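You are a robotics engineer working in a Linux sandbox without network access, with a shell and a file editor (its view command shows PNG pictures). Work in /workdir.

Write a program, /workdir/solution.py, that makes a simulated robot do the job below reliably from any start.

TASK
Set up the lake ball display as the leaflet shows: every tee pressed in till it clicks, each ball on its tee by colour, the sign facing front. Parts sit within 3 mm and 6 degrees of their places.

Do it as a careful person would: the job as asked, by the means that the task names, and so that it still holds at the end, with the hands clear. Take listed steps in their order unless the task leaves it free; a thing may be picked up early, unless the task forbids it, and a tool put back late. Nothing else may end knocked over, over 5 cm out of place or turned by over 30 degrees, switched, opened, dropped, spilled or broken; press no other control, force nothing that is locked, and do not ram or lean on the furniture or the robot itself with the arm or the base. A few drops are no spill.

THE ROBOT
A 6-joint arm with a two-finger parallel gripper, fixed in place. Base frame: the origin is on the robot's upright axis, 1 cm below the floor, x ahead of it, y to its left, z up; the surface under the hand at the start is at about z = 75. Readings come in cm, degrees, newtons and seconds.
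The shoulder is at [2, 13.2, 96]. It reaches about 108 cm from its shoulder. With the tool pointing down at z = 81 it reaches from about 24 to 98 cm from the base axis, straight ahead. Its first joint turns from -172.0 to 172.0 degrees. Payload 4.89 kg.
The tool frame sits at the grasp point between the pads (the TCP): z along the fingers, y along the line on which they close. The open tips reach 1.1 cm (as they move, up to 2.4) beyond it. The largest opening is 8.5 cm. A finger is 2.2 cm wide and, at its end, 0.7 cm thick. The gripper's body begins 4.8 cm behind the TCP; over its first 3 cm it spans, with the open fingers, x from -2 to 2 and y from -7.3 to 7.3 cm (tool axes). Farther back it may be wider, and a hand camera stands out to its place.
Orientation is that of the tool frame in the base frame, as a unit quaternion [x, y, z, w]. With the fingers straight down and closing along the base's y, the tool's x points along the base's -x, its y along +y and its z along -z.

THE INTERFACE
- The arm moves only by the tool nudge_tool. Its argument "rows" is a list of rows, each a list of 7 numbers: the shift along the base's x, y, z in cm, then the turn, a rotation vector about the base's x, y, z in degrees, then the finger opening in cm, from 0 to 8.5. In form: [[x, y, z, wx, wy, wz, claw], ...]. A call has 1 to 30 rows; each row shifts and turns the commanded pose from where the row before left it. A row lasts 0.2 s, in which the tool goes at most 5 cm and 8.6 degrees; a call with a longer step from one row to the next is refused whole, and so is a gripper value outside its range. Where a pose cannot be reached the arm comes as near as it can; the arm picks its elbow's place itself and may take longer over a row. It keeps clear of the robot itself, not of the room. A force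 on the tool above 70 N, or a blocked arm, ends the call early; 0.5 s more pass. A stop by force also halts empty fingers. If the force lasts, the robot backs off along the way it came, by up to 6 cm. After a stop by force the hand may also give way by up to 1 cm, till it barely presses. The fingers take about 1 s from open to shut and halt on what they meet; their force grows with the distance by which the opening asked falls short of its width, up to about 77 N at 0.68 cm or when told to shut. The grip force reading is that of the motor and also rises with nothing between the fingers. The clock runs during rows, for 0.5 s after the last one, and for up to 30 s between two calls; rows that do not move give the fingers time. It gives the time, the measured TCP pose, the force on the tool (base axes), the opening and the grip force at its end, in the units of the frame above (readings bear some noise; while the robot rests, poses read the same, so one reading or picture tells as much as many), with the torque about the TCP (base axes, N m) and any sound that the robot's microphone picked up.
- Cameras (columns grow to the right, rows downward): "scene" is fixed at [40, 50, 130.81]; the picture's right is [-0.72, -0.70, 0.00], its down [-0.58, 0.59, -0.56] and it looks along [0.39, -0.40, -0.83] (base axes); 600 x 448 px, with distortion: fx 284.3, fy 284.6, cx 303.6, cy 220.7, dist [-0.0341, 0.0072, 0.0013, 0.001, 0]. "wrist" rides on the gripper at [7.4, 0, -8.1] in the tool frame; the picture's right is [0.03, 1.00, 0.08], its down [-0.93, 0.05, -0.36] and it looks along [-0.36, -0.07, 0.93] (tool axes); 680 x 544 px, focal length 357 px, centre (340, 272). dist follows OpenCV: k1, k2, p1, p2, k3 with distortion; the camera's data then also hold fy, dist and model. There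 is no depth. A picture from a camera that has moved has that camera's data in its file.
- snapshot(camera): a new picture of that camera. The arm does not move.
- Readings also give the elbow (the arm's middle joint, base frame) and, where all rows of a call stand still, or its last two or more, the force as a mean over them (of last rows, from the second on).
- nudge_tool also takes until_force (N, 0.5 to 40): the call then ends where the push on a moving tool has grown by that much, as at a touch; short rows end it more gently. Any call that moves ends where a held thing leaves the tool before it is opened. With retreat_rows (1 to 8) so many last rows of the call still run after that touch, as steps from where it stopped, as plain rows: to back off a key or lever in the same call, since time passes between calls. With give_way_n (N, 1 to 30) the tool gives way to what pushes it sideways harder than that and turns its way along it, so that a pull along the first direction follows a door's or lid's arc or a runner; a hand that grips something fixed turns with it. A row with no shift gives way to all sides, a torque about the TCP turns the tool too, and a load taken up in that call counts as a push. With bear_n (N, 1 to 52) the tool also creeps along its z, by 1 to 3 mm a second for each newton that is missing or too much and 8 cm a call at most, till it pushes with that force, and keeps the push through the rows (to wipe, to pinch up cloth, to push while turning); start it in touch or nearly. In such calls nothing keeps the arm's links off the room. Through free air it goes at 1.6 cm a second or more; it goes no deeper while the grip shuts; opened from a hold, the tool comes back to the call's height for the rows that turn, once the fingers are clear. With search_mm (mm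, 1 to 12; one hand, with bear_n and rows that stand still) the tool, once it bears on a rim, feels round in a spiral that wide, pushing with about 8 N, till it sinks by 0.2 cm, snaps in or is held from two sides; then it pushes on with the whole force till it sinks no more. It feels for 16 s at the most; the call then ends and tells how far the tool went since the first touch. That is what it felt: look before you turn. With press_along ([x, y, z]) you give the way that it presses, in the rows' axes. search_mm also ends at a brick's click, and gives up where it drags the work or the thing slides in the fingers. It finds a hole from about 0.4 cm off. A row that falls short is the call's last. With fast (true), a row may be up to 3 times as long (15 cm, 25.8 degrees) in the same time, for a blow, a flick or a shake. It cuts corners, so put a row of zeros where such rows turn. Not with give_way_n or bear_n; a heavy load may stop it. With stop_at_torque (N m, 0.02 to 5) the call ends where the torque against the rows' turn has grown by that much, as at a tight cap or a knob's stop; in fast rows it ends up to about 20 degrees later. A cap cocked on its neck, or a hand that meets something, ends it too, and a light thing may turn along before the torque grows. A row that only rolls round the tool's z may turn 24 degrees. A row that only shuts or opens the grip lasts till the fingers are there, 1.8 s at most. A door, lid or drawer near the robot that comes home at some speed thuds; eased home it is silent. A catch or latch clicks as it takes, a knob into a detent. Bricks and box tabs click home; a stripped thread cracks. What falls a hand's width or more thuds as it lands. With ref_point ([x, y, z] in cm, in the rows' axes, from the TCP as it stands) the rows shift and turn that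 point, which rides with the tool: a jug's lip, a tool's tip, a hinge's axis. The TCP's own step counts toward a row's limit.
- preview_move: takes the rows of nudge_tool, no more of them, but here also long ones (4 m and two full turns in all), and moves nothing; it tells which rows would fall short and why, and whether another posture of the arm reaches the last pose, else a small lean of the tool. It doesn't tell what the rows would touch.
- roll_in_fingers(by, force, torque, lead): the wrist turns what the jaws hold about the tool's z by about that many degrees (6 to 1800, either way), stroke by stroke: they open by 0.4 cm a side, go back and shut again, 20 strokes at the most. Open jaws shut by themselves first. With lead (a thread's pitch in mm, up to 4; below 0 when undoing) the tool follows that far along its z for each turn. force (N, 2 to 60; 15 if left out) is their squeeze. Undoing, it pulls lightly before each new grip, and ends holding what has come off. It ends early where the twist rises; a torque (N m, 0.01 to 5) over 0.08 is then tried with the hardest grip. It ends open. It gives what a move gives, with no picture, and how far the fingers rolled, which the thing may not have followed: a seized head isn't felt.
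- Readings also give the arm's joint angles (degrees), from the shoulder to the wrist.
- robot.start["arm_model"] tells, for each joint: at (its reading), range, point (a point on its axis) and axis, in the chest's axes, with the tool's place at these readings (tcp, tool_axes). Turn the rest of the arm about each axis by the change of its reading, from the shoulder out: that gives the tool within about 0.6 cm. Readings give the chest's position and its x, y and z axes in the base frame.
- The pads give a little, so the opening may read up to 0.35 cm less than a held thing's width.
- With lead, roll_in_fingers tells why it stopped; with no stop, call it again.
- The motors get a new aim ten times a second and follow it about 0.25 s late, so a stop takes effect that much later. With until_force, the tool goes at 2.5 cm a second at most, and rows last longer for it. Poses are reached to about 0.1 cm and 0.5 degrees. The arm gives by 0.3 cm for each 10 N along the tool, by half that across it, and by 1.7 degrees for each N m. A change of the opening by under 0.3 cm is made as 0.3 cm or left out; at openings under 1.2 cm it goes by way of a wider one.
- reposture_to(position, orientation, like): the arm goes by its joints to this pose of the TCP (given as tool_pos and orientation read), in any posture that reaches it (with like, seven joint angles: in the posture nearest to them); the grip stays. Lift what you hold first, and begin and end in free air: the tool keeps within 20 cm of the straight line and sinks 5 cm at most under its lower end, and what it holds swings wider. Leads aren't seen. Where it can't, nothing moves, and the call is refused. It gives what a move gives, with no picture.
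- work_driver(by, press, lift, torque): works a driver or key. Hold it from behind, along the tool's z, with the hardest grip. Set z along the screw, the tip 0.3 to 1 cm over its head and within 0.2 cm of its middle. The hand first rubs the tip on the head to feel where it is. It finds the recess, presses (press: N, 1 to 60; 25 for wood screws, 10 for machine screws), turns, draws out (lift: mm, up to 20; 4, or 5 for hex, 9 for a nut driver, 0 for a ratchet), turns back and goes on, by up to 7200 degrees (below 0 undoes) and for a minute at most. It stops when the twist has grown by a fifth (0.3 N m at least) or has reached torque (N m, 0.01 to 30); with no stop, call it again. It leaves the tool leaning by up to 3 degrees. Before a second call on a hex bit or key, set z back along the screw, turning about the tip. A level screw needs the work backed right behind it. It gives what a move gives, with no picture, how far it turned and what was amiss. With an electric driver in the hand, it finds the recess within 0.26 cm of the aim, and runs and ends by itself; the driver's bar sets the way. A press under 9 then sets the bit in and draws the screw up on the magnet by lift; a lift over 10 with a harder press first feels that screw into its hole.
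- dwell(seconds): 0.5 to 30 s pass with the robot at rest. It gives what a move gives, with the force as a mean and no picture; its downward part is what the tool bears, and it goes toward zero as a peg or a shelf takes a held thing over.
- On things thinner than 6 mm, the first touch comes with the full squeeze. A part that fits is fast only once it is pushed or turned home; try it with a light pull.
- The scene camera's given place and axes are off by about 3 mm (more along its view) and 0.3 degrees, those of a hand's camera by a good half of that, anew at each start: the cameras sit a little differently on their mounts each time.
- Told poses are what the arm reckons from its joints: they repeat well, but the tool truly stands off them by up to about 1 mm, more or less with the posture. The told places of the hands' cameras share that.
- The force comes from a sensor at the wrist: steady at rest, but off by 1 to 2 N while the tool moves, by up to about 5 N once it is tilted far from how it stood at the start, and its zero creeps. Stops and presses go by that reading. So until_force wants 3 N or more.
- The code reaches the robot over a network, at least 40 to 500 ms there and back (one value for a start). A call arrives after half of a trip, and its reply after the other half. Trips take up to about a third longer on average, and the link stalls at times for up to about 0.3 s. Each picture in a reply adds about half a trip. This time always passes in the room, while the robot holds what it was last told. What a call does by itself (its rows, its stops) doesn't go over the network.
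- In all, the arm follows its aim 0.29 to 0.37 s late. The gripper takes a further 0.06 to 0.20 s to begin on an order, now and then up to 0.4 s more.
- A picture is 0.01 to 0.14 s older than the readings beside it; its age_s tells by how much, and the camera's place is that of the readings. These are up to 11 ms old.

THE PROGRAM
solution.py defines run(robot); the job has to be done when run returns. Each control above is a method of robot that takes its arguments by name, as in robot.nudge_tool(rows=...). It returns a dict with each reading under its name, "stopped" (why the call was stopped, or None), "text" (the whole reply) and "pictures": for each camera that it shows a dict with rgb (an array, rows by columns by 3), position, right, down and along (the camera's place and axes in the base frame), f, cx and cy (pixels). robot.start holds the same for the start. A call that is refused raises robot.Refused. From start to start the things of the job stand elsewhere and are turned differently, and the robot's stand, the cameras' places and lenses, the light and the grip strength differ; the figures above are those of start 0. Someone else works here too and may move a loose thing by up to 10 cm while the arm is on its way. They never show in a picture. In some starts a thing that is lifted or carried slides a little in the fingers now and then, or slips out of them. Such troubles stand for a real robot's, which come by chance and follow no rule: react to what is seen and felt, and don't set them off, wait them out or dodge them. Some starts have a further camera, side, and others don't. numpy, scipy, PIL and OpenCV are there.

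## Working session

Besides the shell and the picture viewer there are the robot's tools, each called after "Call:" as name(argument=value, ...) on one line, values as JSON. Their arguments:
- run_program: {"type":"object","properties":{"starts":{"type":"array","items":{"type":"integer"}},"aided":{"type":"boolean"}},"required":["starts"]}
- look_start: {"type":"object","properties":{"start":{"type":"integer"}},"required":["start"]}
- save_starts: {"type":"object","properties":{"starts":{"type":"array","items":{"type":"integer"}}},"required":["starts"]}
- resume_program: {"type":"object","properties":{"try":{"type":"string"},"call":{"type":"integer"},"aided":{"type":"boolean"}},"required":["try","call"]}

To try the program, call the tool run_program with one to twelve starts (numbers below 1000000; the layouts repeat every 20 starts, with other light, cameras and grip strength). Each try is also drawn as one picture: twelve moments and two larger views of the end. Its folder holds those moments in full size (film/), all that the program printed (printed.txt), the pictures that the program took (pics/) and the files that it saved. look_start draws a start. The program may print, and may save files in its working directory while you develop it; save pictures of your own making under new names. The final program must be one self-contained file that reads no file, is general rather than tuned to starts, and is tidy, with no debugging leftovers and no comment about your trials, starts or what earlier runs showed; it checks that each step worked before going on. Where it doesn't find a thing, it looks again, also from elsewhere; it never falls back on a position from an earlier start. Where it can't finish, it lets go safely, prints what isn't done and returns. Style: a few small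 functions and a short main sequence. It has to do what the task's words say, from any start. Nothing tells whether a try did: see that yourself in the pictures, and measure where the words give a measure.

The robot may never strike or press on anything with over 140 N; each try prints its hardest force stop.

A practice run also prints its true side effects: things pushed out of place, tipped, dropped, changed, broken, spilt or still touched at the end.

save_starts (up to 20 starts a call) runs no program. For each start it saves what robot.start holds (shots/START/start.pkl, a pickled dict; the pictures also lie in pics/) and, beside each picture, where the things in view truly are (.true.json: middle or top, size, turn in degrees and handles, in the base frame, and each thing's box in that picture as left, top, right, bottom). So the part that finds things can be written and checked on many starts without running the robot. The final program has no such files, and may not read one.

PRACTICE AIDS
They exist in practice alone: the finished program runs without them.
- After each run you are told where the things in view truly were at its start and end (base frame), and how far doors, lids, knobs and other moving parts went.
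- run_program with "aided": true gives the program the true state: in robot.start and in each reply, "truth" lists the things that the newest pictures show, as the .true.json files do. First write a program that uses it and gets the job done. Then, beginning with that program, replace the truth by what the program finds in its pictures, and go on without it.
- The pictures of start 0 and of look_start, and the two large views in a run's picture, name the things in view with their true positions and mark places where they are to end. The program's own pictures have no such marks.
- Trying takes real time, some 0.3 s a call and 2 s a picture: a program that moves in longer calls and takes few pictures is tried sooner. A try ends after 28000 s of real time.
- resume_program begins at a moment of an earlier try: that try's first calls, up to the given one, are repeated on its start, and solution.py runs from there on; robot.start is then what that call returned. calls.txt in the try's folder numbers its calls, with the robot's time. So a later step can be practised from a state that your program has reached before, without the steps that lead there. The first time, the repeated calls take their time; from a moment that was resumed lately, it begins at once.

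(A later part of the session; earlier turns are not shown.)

View /workdir/v/m0.png

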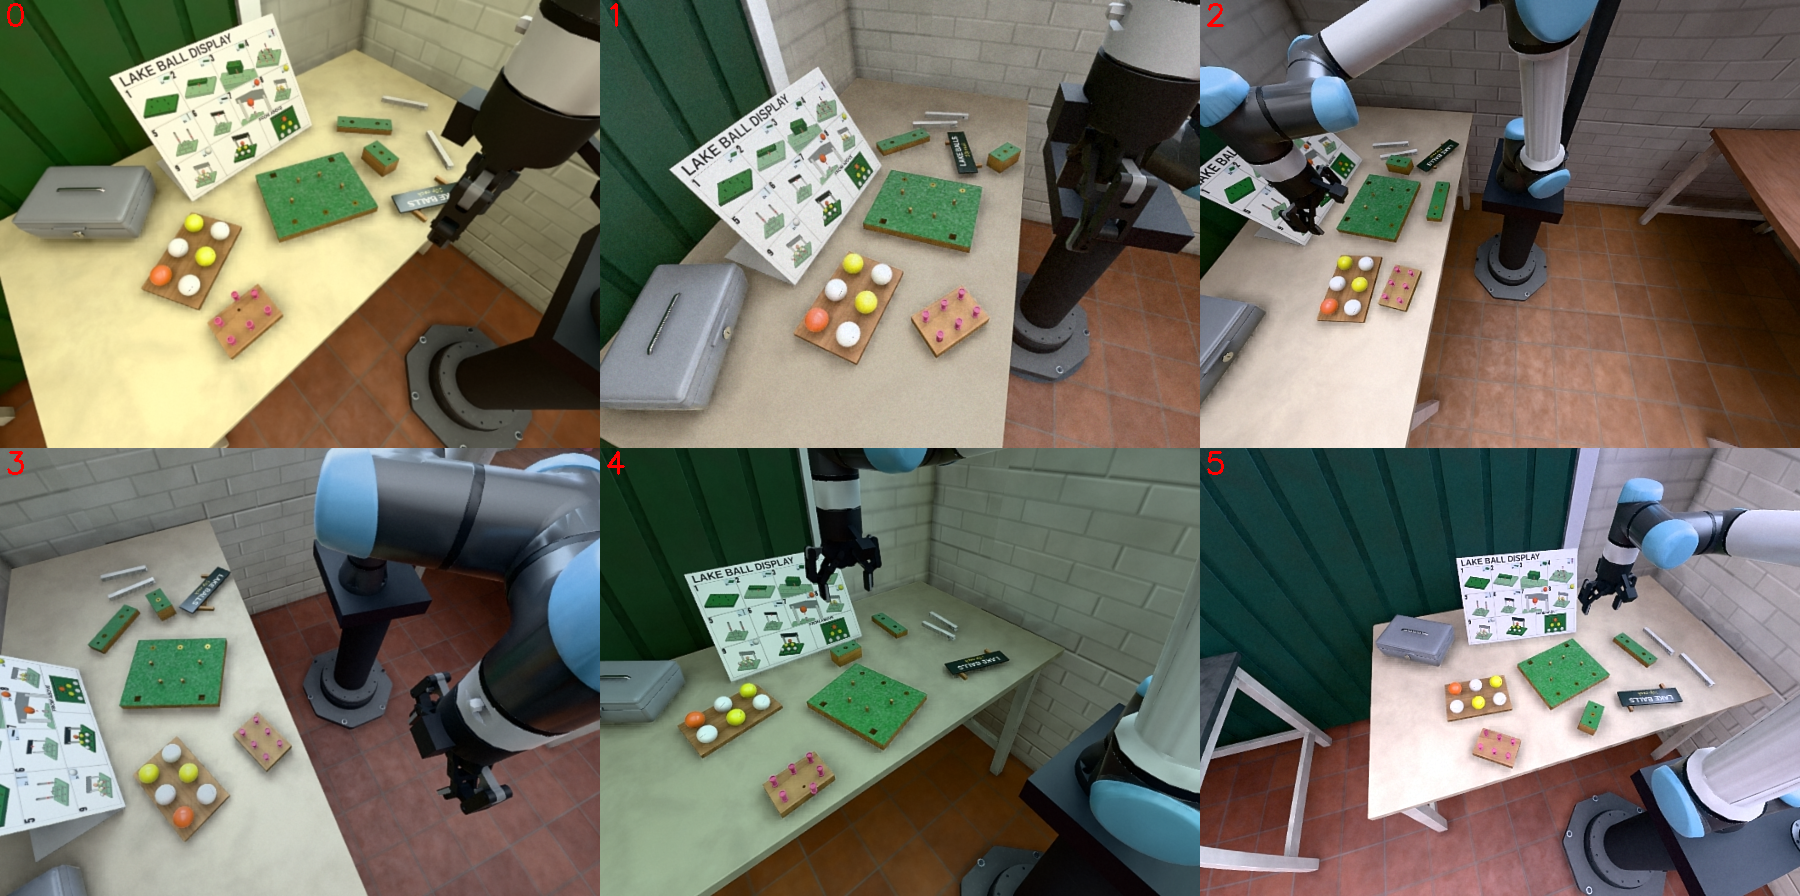

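View /workdir/v/m1.png

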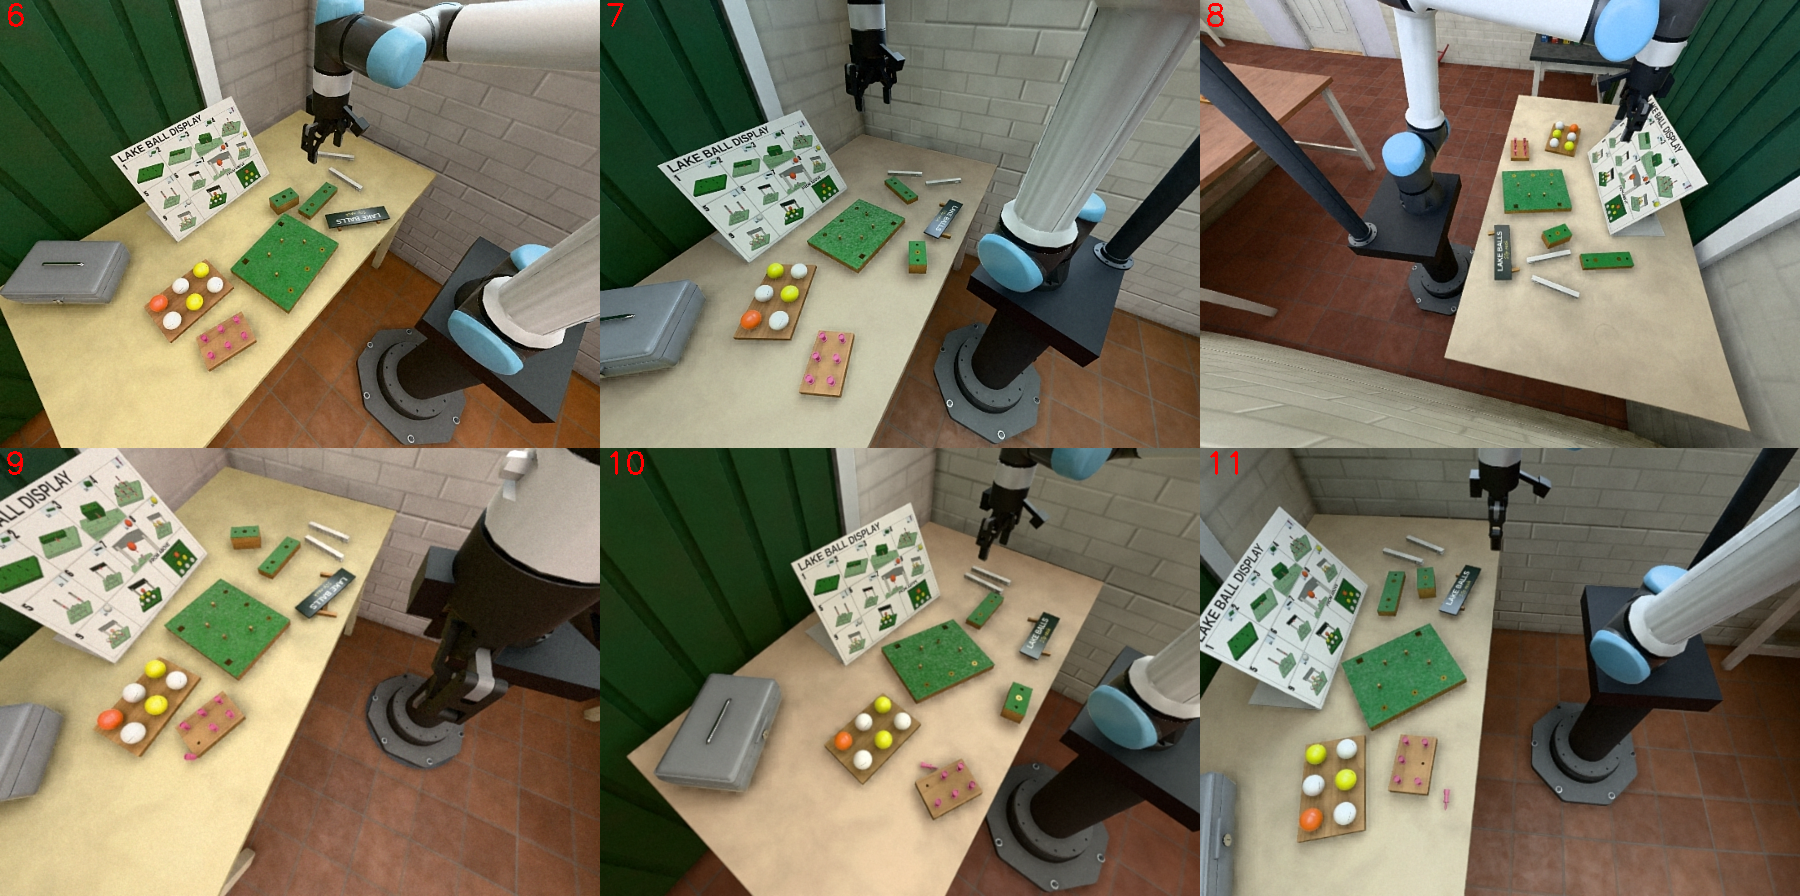

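View /workdir/v/m2.png

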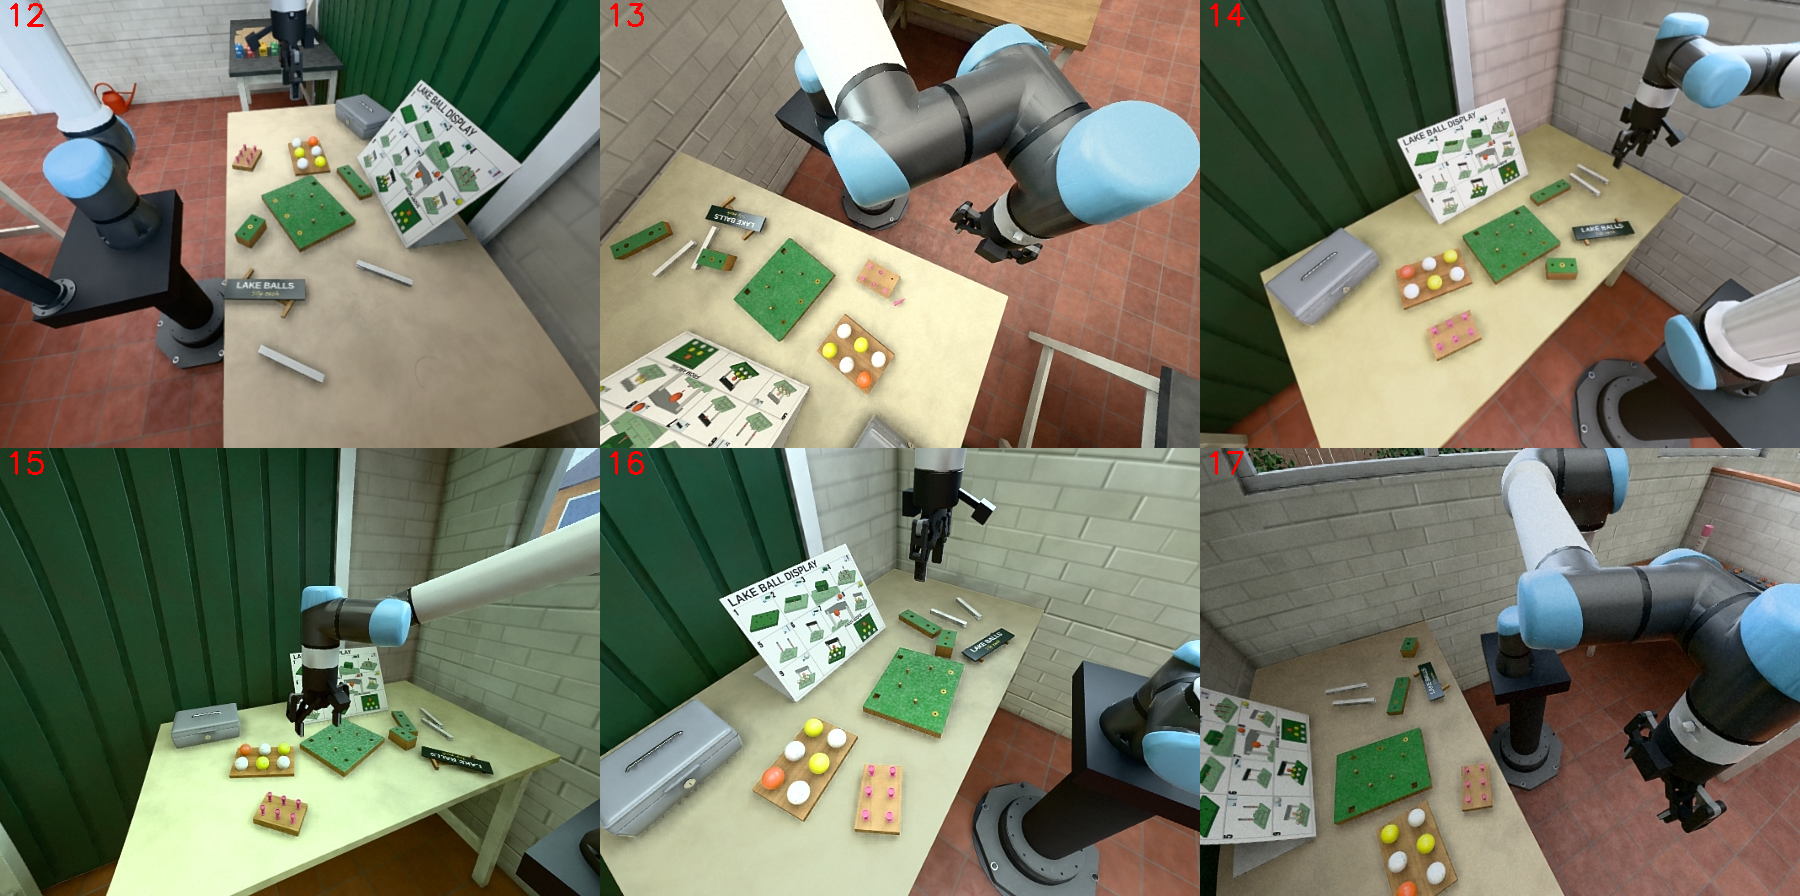

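View /workdir/v/m3.png

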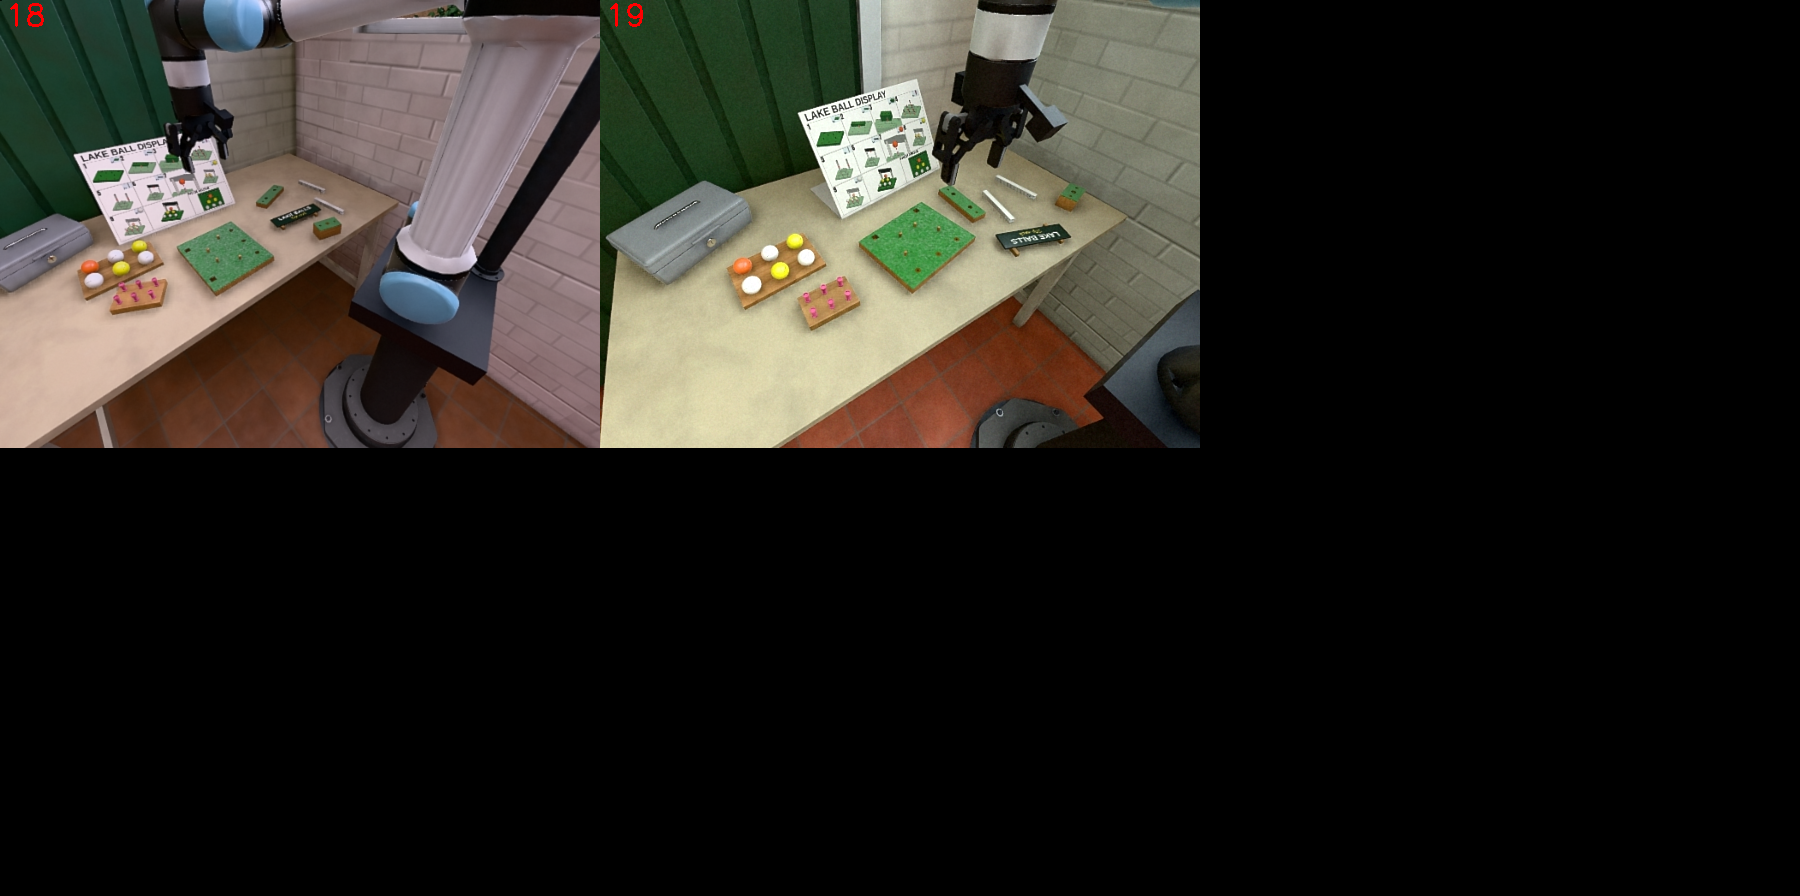

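```bash
cd /workdir; cat > lib0.py <<'E'
import numpy as np, cv2, pickle
from scipy.spatial.transform import Rotation as Rot
def unit(v):
    v=np.asarray(v,float); return v/np.linalg.norm(v)
def frame(z,x):
    z=unit(z); x=np.asarray(x,float); x=unit(x-z*(x@z)); return np.column_stack([x,np.cross(z,x),z])
def down(yaw):
    a=np.radians(yaw); return frame([0,0,-1],[-np.cos(a),-np.sin(a),0])
class Arm:
    def __init__(s,robot):
        s.r=robot; s.last=robot.start; s.claw=8.5; s.sync(); s.n=0
    def sync(s):
        s.p=np.array(s.last['tool_pos'],float); s.R=Rot.from_quat(s.last['orientation']).as_matrix()
    def go(s,p=None,R=None,claw=None,step=4.5,**kw):
        p=s.p if p is None else np.asarray(p,float); R=s.R if R is None else R
        if claw is not None: s.claw=claw
        d=p-s.p; w=Rot.from_matrix(R@s.R.T).as_rotvec(degrees=True)
        n=int(max(1,np.ceil(np.linalg.norm(d)/step),np.ceil(np.linalg.norm(w)/8)))
        rows=[[*map(float,d/n),*map(float,w/n),s.claw]]*n
        for i in range(0,n,30):
            s.last=s.r.nudge_tool(rows=rows[i:i+30],**kw)
        s.p,s.R=p,R
        e=np.array(s.last['tool_pos'])-p
        print('go',p.round(2),'err',e.round(2),Rot.from_matrix(Rot.from_quat(s.last['orientation']).as_matrix()@R.T).as_rotvec(degrees=True).round(2),s.last['stopped'],s.last['wrist_force'],s.last['finger_gap'],s.last['joint angles'],s.last['time'],list(s.last['pictures']))
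        return s.last
    def snap(s,name,cam='wrist'):
        r=s.r.snapshot(camera=cam)
        pickle.dump(r,open(name+'.pkl','wb'))
        return r
    def look(s,target,dist,along,up):
        c=s.r.start['pictures']['wrist']; R0=Rot.from_quat(s.r.start['orientation']).as_matrix()
        cp=R0.T@(c['position']-np.array(s.r.start['tool_pos'])); Rc=R0.T@np.column_stack([c['right'],c['down'],c['along']])
        a=unit(along); d=-np.asarray(up,float); d=unit(d-a*(d@a)); W=np.column_stack([np.cross(d,a),d,a])
        R=Rot.from_matrix(W@Rc.T).as_matrix(); p=np.asarray(target)-a*dist-R@cp
        return s.go(p,R)
E
cat lib0.py > solution.py; cat >> solution.py <<'E'
def run(robot):
    a=Arm(robot)
    print(robot.start['truth'])
    r=a.go([55,25,112],frame([0.5,0,-1],[-1,0,0])); print(r['text']); print(r.keys())
    r=a.snap('a'); print(r['text']); print(r['truth'])
    T=r['truth']; T=T['things'] if isinstance(T,dict) else T
    L=[t for t in T if t['name']=='leaflet']
    print(L)
    a.go([70,16,100],down(0)); a.snap('base')
    a.go([70,16,88],down(-25)); a.snap('base2')
    a.go([66,-5,90],down(0)); a.snap('tall')
    a.go([77,-13,86],down(-50)); a.snap('long')
    a.go([75,-32,84],down(-60)); a.snap('post')
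    a.go([56,-20,84],down(-30)); a.snap('post2')
    a.go([48,-3,86],down(-30)); a.snap('sign')
    a.go([48,-3,92],down(0))
    a.go([58,47,92],down(0))
    a.go([58,47,85],down(0)); a.snap('tees')
    a.go([75,47,90],down(0)); a.snap('balls')
E
```

```text
(no output)
```

Call:
run_program(starts=[0], aided=true)

```text
start 0: the program ran to its end; ended at 24 s after 22 calls; force stops 0; side effects: none; picture: runs/003_start0/film.png
truly, at the start (base frame, cm): display base middle [69.7, 15.9, 76.8], turned -115.0 degrees; long step middle [76.9, -13.7, 76.0], turned -141.0 degrees; tall step middle [64.7, -4.4, 77.1], turned 168.0 degrees; sample ball middle [70.6, 51.1, 77.7], turned -64.0 degrees; sample ball middle [79.4, 48.1, 77.7], turned -39.0 degrees; sample ball middle [76.4, 39.3, 77.7], turned -14.0 degrees; sample ball middle [73.5, 45.2, 77.7], turned 11.0 degrees; sample ball middle [82.3, 42.2, 77.7], turned 36.0 degrees; sample ball middle [76.5, 54.0, 77.7], turned 61.0 degrees; sign post middle [55.6, -20.7, 75.7], turned -126.0 degrees; sign post middle [74.8, -32.6, 75.7], turned -63.0 degrees; price sign middle [47.9, -3.4, 76.5], turned 59.0 degrees; castle tee middle [56.2, 51.5, 77.3], turned -63.0 degrees; castle tee middle [55.9, 47.6, 77.3], turned -95.0 degrees; castle tee middle [55.6, 43.6, 77.3], turned 147.0 degrees; castle tee middle [60.4, 51.2, 77.3], turned 4.0 degrees
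truly, at the end (base frame, cm): display base middle [69.7, 15.9, 76.8], turned -115.0 degrees; long step middle [76.9, -13.7, 76.0], turned -141.0 degrees; tall step middle [64.7, -4.4, 77.1], turned 168.0 degrees; sample ball middle [70.6, 51.1, 77.7], turned -64.0 degrees; sample ball middle [79.4, 48.1, 77.7], turned -39.0 degrees; sample ball middle [76.4, 39.3, 77.7], turned -14.0 degrees; sample ball middle [73.5, 45.2, 77.7], turned 11.0 degrees; sample ball middle [82.3, 42.2, 77.7], turned 36.0 degrees; sample ball middle [76.5, 54.0, 77.7], turned 61.0 degrees; sign post middle [55.6, -20.7, 75.7], turned -126.0 degrees; sign post middle [74.8, -32.6, 75.7], turned -63.0 degrees; price sign middle [47.9, -3.4, 76.5], turned 59.0 degrees; castle tee middle [56.2, 51.5, 77.3], turned -63.0 degrees; castle tee middle [55.9, 47.6, 77.3], turned -95.0 degrees; castle tee middle [55.6, 43.6, 77.3], turned 147.0 degrees; castle tee middle [60.4, 51.2, 77.3], turned 4.0 degrees
 'foot_top_z': [74.8, 80.7]}, {'name': 'sign post', 'centre': [55.6, -20.7, 75.7], 'size': [1.5, 1.5, 14.7], 'yaw': -126.0, 'tilt': 90, 'foot_top_z': [75.0, 76.5]}, {'name': 'sign post', 'centre': [74.8, -32.6, 75.7], 'size': [1.5, 1.5, 14.7], 'yaw': -63.0, 'tilt': 90, 'foot_top_z': [75.0, 76.5]}, {'name': 'price sign', 'centre': [47.9, -3.4, 76.5], 'size': [19.9, 0.6, 5.3], 'yaw': 59.0, 'tilt': 90, 'foot_top_z': [76.2, 76.8]}, {'name': 'castle tee', 'centre': [56.2, 51.5, 77.3], 'size': [1.3, 1.3, 3.9], 'yaw': -63.0, 'tilt': 0, 'foot_top_z': [75.4, 79.3]}, {'name': 'castle tee', 'centre': [55.9, 47.6, 77.3], 'size': [1.3, 1.3, 3.9], 'yaw': -95.0, 'tilt': 0, 'foot_top_z': [75.4, 79.3]}, {'name': 'castle tee', 'centre': [55.6, 43.6, 77.3], 'size': [1.3, 1.3, 3.9], 'yaw': 147.0, 'tilt': 0, 'foot_top_z':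 [75.4, 79.3]}, {'name': 'castle tee', 'centre': [60.4, 51.2, 77.3], 'size': [1.3, 1.3, 3.9], 'yaw': 4.0, 'tilt': 0, 'foot_top_z': [75.4, 79.3]}]
[]
go [ 70.  16. 100.] err [ 0.01 -0.02 -0.03] [ 0.11 -0.11  0.11] None [-0.2, 0.5, 0.7] 8.51 [2.3, 23.4, 0.0, 82.7, 106.2, 89.9, 2.1] 3.5 []
go [70. 16. 88.] err [ 0.03  0.   -0.02] [0.   0.   0.04] None [-0.4, 0.0, 0.6] 8.51 [2.3, 30.0, 0.0, 91.7, 121.7, 90.0, 27.4] 5.2 []
go [66. -5. 90.] err [-0.01 -0.03  0.03] [ 0.   -0.11  0.23] None [-0.1, 0.2, -0.5] 8.51 [-17.7, 21.7, 0.0, 101.2, 123.0, 90.0, -17.8] 7.0 []
go [ 77. -13.  86.] err [-0.06  0.02 -0.04] [0.1  0.21 0.1 ] None [-0.9, 0.0, 0.2] 8.51 [-21.1, 38.8, 0.0, 80.0, 118.6, 90.0, 28.9] 9.2 []
go [ 75. -32.  84.] err [ 0.   -0.07 -0.03] [ 0.41  0.03 -0.  ] None [-0.2, 0.3, -0.4] 8.51 [-35.2, 45.0, 0.0, 71.9, 116.6, 89.7, 24.9] 11.1 []
go [ 56. -20.  84.] err [-0.04  0.03  0.01] [ 0.22 -0.06 -0.02] None [0.0, 0.5, -0.4] 8.51 [-36.3, 19.8, 0.0, 115.2, 135.0, 89.8, -6.3] 13.1 []
go [48. -3. 86.] err [-0.07  0.01  0.01] [ 0.11 -0.03 -0.02] None [-0.4, -0.1, 0.1] 8.51 [-22.7, 3.5, 0.0, 132.5, 136.1, 89.9, 7.3] 14.9 []
go [48. -3. 92.] err [-0.08  0.02 -0.01] [ 0.11 -0.23  0.11] None [-0.3, 0.2, -0.1] 8.51 [-22.8, -3.4, 0.0, 128.0, 124.7, 89.8, -22.9] 16.5 []
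go [58. 47. 92.] err [0.   0.01 0.06] [ 0.11 -0.11  0.  ] None [-0.5, 0.4, 1.1] 8.51 [31.1, 32.4, 0.0, 81.1, 113.7, 90.0, 31.1] 20.5 []
go [58. 47. 85.] err [-0.11  0.06  0.05] [ 0.11 -0.23  0.  ] None [-0.3, -0.2, 0.5] 8.51 [31.2, 36.8, 0.0, 85.2, 122.2, 90.0, 31.2] 22.5 []
go [75. 47. 90.] err [-0.01  0.03  0.02] [0.11 0.   0.  ] None [-0.1, -0.1, -0.2] 8.51 [25.0, 52.9, 0.0, 48.0, 100.9, 89.9, 25.0] 24.2 []
```

```bash
cd /workdir; ls -R runs/003_start0 | head -80; cut -c1-600 runs/003_start0/printed.txt | head -50; cat runs/003_start0/calls.txt | cut -c1-200
```

```text
runs/003_start0:
a.pkl
balls.pkl
base.pkl
base2.pkl
calls.txt
film
film.png
long.pkl
pics
post.pkl
post2.pkl
printed.txt
sign.pkl
solution.py
tall.pkl
tees.pkl

runs/003_start0/film:
00_0s.png
01_0s.png
02_5s.png
03_5s.png
04_11s.png
05_11s.png
06_17s.png
07_17s.png
08_23s.png
09_23s.png
10_24s.png
11_24s.png

runs/003_start0/pics:
000_scene.json
000_scene.png
000_wrist.json
000_wrist.png
002_wrist.json
002_wrist.png
004_wrist.json
004_wrist.png
007_wrist.json
007_wrist.png
009_wrist.json
009_wrist.png
011_wrist.json
011_wrist.png
014_wrist.json
014_wrist.png
016_wrist.json
016_wrist.png
018_wrist.json
018_wrist.png
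024_wrist.json
024_wrist.png
026_wrist.json
026_wrist.png
[{'name': 'display base', 'centre': [69.7, 15.9, 76.8], 'size': [24.7, 19.9, 3.7], 'yaw': -115.0, 'tilt': 0, 'foot_top_z': [75.0, 78.7]}, {'name': 'long step', 'centre': [76.9, -13.7, 76.0], 'size': [16.1, 4.9, 2.1], 'yaw': -141.0, 'tilt': 0, 'foot_top_z': [75.0, 77.1]}, {'name': 'tall step', 'centre': [64.7, -4.4, 77.1], 'size': [8.5, 4.9, 4.2], 'yaw': 168.0, 'tilt': 0, 'foot_top_z': [75.0, 79.2]}, {'name': 'sample ball', 'centre': [70.6, 51.1, 77.7], 'size': [4.1, 4.1, 4.1], 'yaw': -64.0, 'tilt': 44, 'foot_top_z': [74.9, 80.6]}, {'name': 'sample ball', 'centre': [79.4, 48.1, 77.7], 'size': [
go [ 55.  25. 112.] err [-0.01 -0.01  0.02] [0.31 0.22 0.19] None [-0.6, 0.4, -0.1] 8.51 [16.0, -4.8, 0.0, 108.0, 128.7, 96.7, 14.4] 1.5 []
time: 1.5
tool_pos: [54.99, 24.99, 112.02]
orientation: [-0.001, 0.974, 0.003, 0.228]
wrist_force: [-0.6, 0.4, -0.1]
moment: [-0.11, -0.09, -0.02]
finger_gap: 8.51
grasp_force: 0.1
joint angles: [16.0, -4.8, 0.0, 108.0, 128.7, 96.7, 14.4]
elbow: [2.4, -0.32, 138.39]
joints allow a turn about the tool's z of: [160.0, -190.0]
chest position: [-0.01, 0.0, 95.98]
chest axes: [[1.0, 0.0, 0.0], [0.0, 1.0, 0.0], [0.0, 0.0, 1.0]]
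dict_keys(['stopped', 'text', 'time', 'tool_pos', 'orientation', 'wrist_force', 'moment', 'finger_gap', 'grasp_force', 'joint angles', 'elbow', "joints allow a turn about the tool's z of", 'chest position', 'chest axes', 'truth', 'pictures'])
taken
[{'name': 'display base', 'centre': [69.7, 15.9, 76.8], 'size': [24.7, 19.9, 3.7], 'yaw': -115.0, 'tilt': 0, 'foot_top_z': [75.0, 78.7]}, {'name': 'long step', 'centre': [76.9, -13.7, 76.0], 'size': [16.1, 4.9, 2.1], 'yaw': -141.0, 'tilt': 0, 'foot_top_z': [75.0, 77.1]}, {'name': 'tall step', 'centre': [64.7, -4.4, 77.1], 'size': [8.5, 4.9, 4.2], 'yaw': 168.0, 'tilt': 0, 'foot_top_z': [75.0, 79.2]}, {'name': 'sample ball', 'centre': [70.6, 51.1, 77.7], 'size': [4.1, 4.1, 4.1], 'yaw': -64.0, 'tilt': 44, 'foot_top_z': [74.9, 80.6]}, {'name': 'sample ball', 'centre': [79.4, 48.1, 77.7], 'size': [
[]
go [ 70.  16. 100.] err [ 0.01 -0.02 -0.03] [ 0.11 -0.11  0.11] None [-0.2, 0.5, 0.7] 8.51 [2.3, 23.4, 0.0, 82.7, 106.2, 89.9, 2.1] 3.5 []
go [70. 16. 88.] err [ 0.03  0.   -0.02] [0.   0.   0.04] None [-0.4, 0.0, 0.6] 8.51 [2.3, 30.0, 0.0, 91.7, 121.7, 90.0, 27.4] 5.2 []
go [66. -5. 90.] err [-0.01 -0.03  0.03] [ 0.   -0.11  0.23] None [-0.1, 0.2, -0.5] 8.51 [-17.7, 21.7, 0.0, 101.2, 123.0, 90.0, -17.8] 7.0 []
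go [ 77. -13.  86.] err [-0.06  0.02 -0.04] [0.1  0.21 0.1 ] None [-0.9, 0.0, 0.2] 8.51 [-21.1, 38.8, 0.0, 80.0, 118.6, 90.0, 28.9] 9.2 []
go [ 75. -32.  84.] err [ 0.   -0.07 -0.03] [ 0.41  0.03 -0.  ] None [-0.2, 0.3, -0.4] 8.51 [-35.2, 45.0, 0.0, 71.9, 116.6, 89.7, 24.9] 11.1 []
go [ 56. -20.  84.] err [-0.04  0.03  0.01] [ 0.22 -0.06 -0.02] None [0.0, 0.5, -0.4] 8.51 [-36.3, 19.8, 0.0, 115.2, 135.0, 89.8, -6.3] 13.1 []
go [48. -3. 86.] err [-0.07  0.01  0.01] [ 0.11 -0.03 -0.02] None [-0.4, -0.1, 0.1] 8.51 [-22.7, 3.5, 0.0, 132.5, 136.1, 89.9, 7.3] 14.9 []
go [48. -3. 92.] err [-0.08  0.02 -0.01] [ 0.11 -0.23  0.11] None [-0.3, 0.2, -0.1] 8.51 [-22.8, -3.4, 0.0, 128.0, 124.7, 89.8, -22.9] 16.5 []
go [58. 47. 92.] err [0.   0.01 0.06] [ 0.11 -0.11  0.  ] None [-0.5, 0.4, 1.1] 8.51 [31.1, 32.4, 0.0, 81.1, 113.7, 90.0, 31.1] 20.5 []
go [58. 47. 85.] err [-0.11  0.06  0.05] [ 0.11 -0.23  0.  ] None [-0.3, -0.2, 0.5] 8.51 [31.2, 36.8, 0.0, 85.2, 122.2, 90.0, 31.2] 22.5 []
go [75. 47. 90.] err [-0.01  0.03  0.02] [0.11 0.   0.  ] None [-0.1, -0.1, -0.2] 8.51 [25.0, 52.9, 0.0, 48.0, 100.9, 89.9, 25.0] 24.2 []
1 1.5 s nudge_tool
2 1.6 s snapshot
3 3.5 s nudge_tool
4 3.6 s snapshot
5 5.2 s nudge_tool
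6 5.2 s snapshot
7 7.0 s nudge_tool
8 7.1 s snapshot
9 9.2 s nudge_tool
10 9.3 s snapshot
11 11.1 s nudge_tool
12 11.2 s snapshot
13 13.1 s nudge_tool
14 13.1 s snapshot
15 14.9 s nudge_tool
16 15.0 s snapshot
17 16.5 s nudge_tool
18 20.5 s nudge_tool
19 22.5 s nudge_tool
20 22.6 s snapshot
21 24.2 s nudge_tool
22 24.2 s snapshot
```

View /workdir/runs/003_start0/film.png

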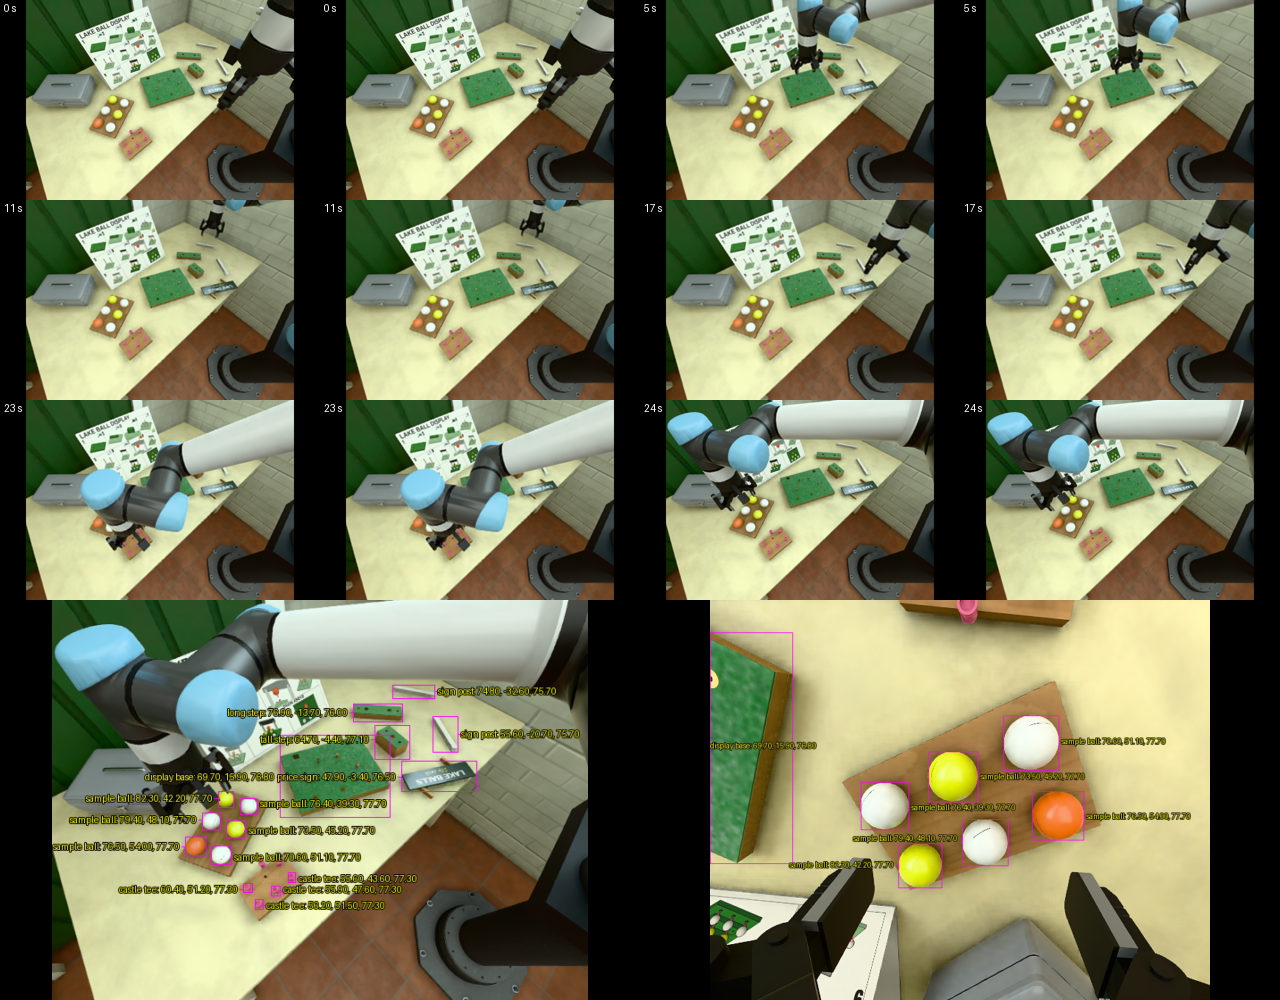

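```bash
cd /workdir; cat > tile.py <<'E'
import sys,cv2,numpy as np,pickle
out=sys.argv[1]; cols=int(sys.argv[2]); ims=[]
for f in sys.argv[3:]:
    if f.endswith('.pkl'):
        d=pickle.load(open(f,'rb')); im=list(d['pictures'].values())[0]['rgb'][:,:,::-1].copy()
    else: im=cv2.imread(f)
    if im.shape[:2]!=(544,680): im=cv2.resize(im,(680,544))
    cv2.putText(im,f.split('/')[-1][:-4],(5,18),0,0.6,(0,0,255),2); ims.append(im)
while len(ims)%cols: ims.append(ims[0]*0)
cv2.imwrite(out,np.vstack([np.hstack(ims[i:i+cols]) for i in range(0,len(ims),cols)]))
E
R=runs/003_start0; python3 tile.py v/a.png 3 $R/{a,base,base2,tall,long,post}.pkl;  python3 tile.py v/b.png 2 $R/{post2,sign,tees,balls}.pkl
```

```text
(no output)
```

View /workdir/v/a.png

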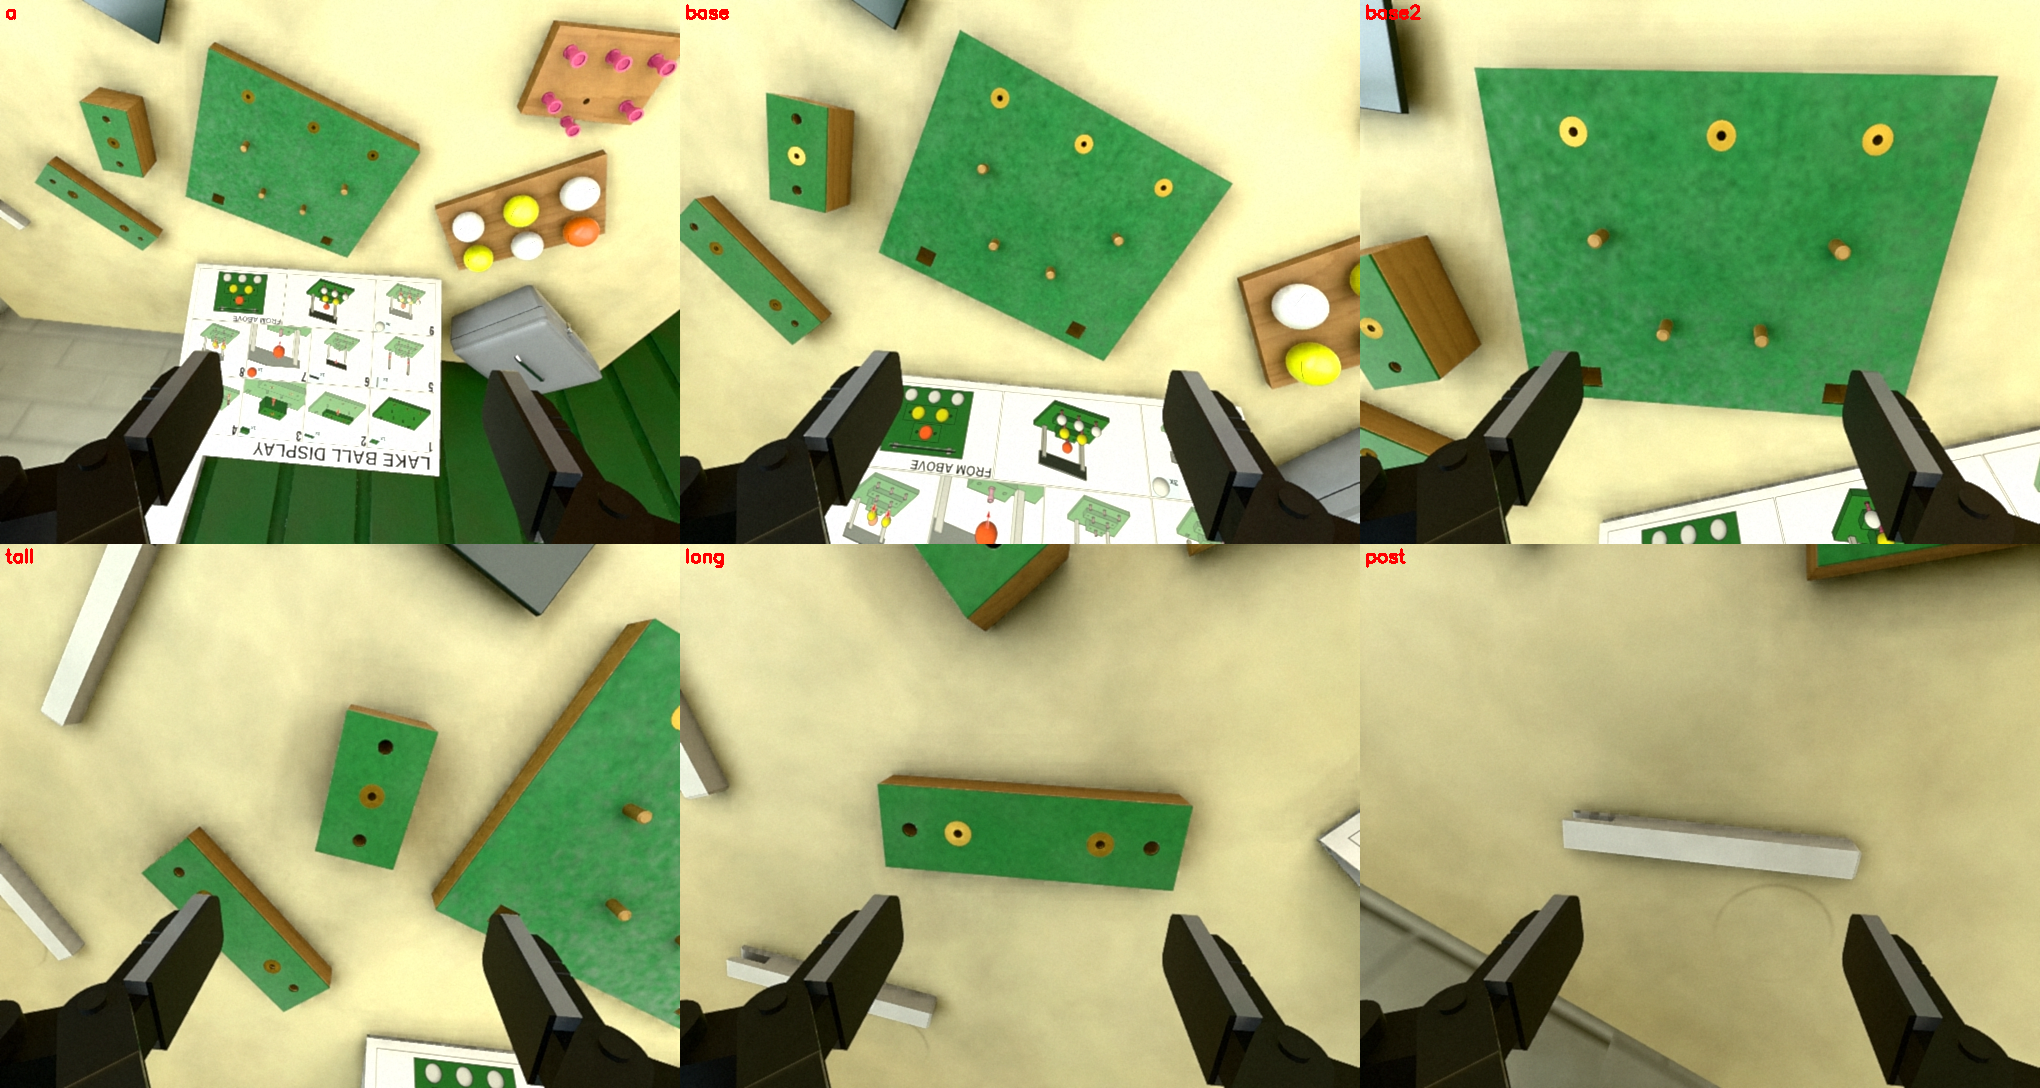

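View /workdir/v/b.png

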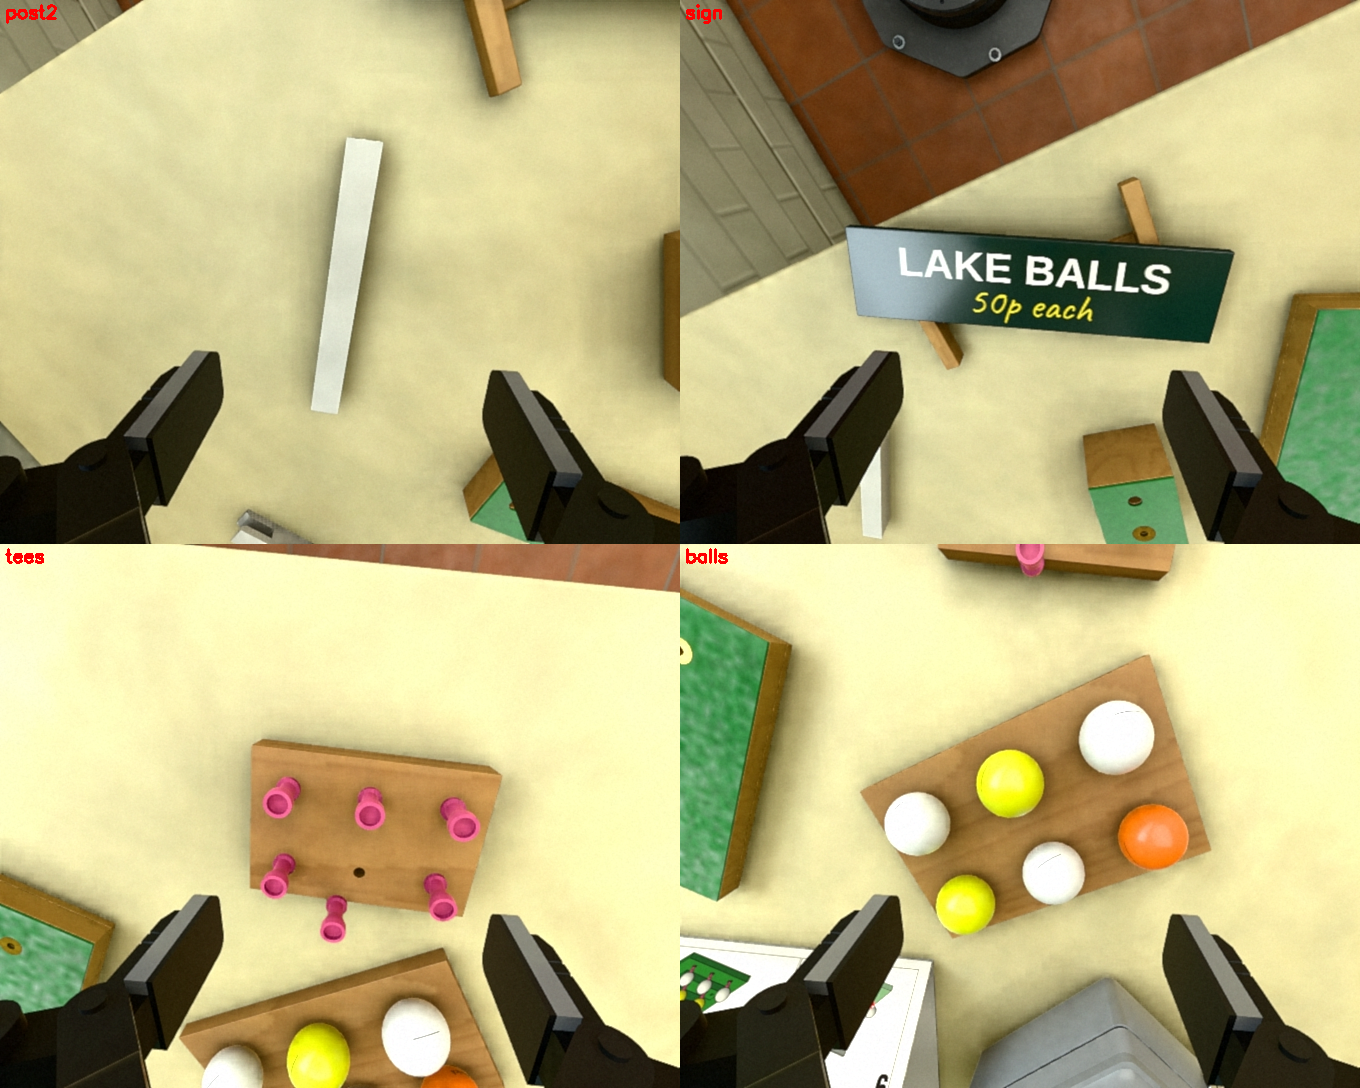

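```bash
cd /workdir; cat > geo.py <<'E'
import pickle,numpy as np
def load(f):
    d=pickle.load(open(f,'rb')); return list(d['pictures'].values())[0]
def ray(c,u,v):
    return c['along']+c['right']*(u-c['cx'])/c['f']+c['down']*(v-c['cy'])/c['f']
def hit(c,u,v,z):
    r=ray(c,u,v); return c['position']+r*(z-c['position'][2])/r[2]
E
python3 -c "
from geo import *
c=load('runs/003_start0/a.pkl')
print(hit(c,197,263,75.3),hit(c,441,280,75.3),hit(c,440,475,101.5))
"
cat lib0.py > solution.py; cat >> solution.py <<'E'
def run(robot):
    a=Arm(robot)
    r=a.go([55,25,112],frame([0.5,0,-1],[-1,0,0]))
    c=a.snap('a')['pictures']['wrist']
    def hit(u,v,z):
        r=c['along']+c['right']*(u-c['cx'])/c['f']+c['down']*(v-c['cy'])/c['f']; return c['position']+r*(z-c['position'][2])/r[2]
    br,bl,tl=hit(197,263,75.3),hit(441,280,75.3),hit(440,475,101.5)
    ex=br-bl; ey=tl-bl; n=unit(np.cross(ey,ex)); print(n)
    k=0
    a.look(bl+ex*.5+ey*.6,30,n,-ey); a.snap('Lall')
    for v in (0.75,0.48,0.22):
        for u in ((0.22,0.5,0.78) if v!=0.48 else (0.78,0.5,0.22)):
            a.look(bl+ex*u+ey*v,14.5,n,-ey); a.snap('L%d'%k); k+=1
    a.go([60,20,105],down(0))
E
```

```text
[88.88093069 -3.54556572 75.3       ] [90.03904387 38.26590505 75.3       ] [103.67350034  37.8862558  101.5       ]
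```

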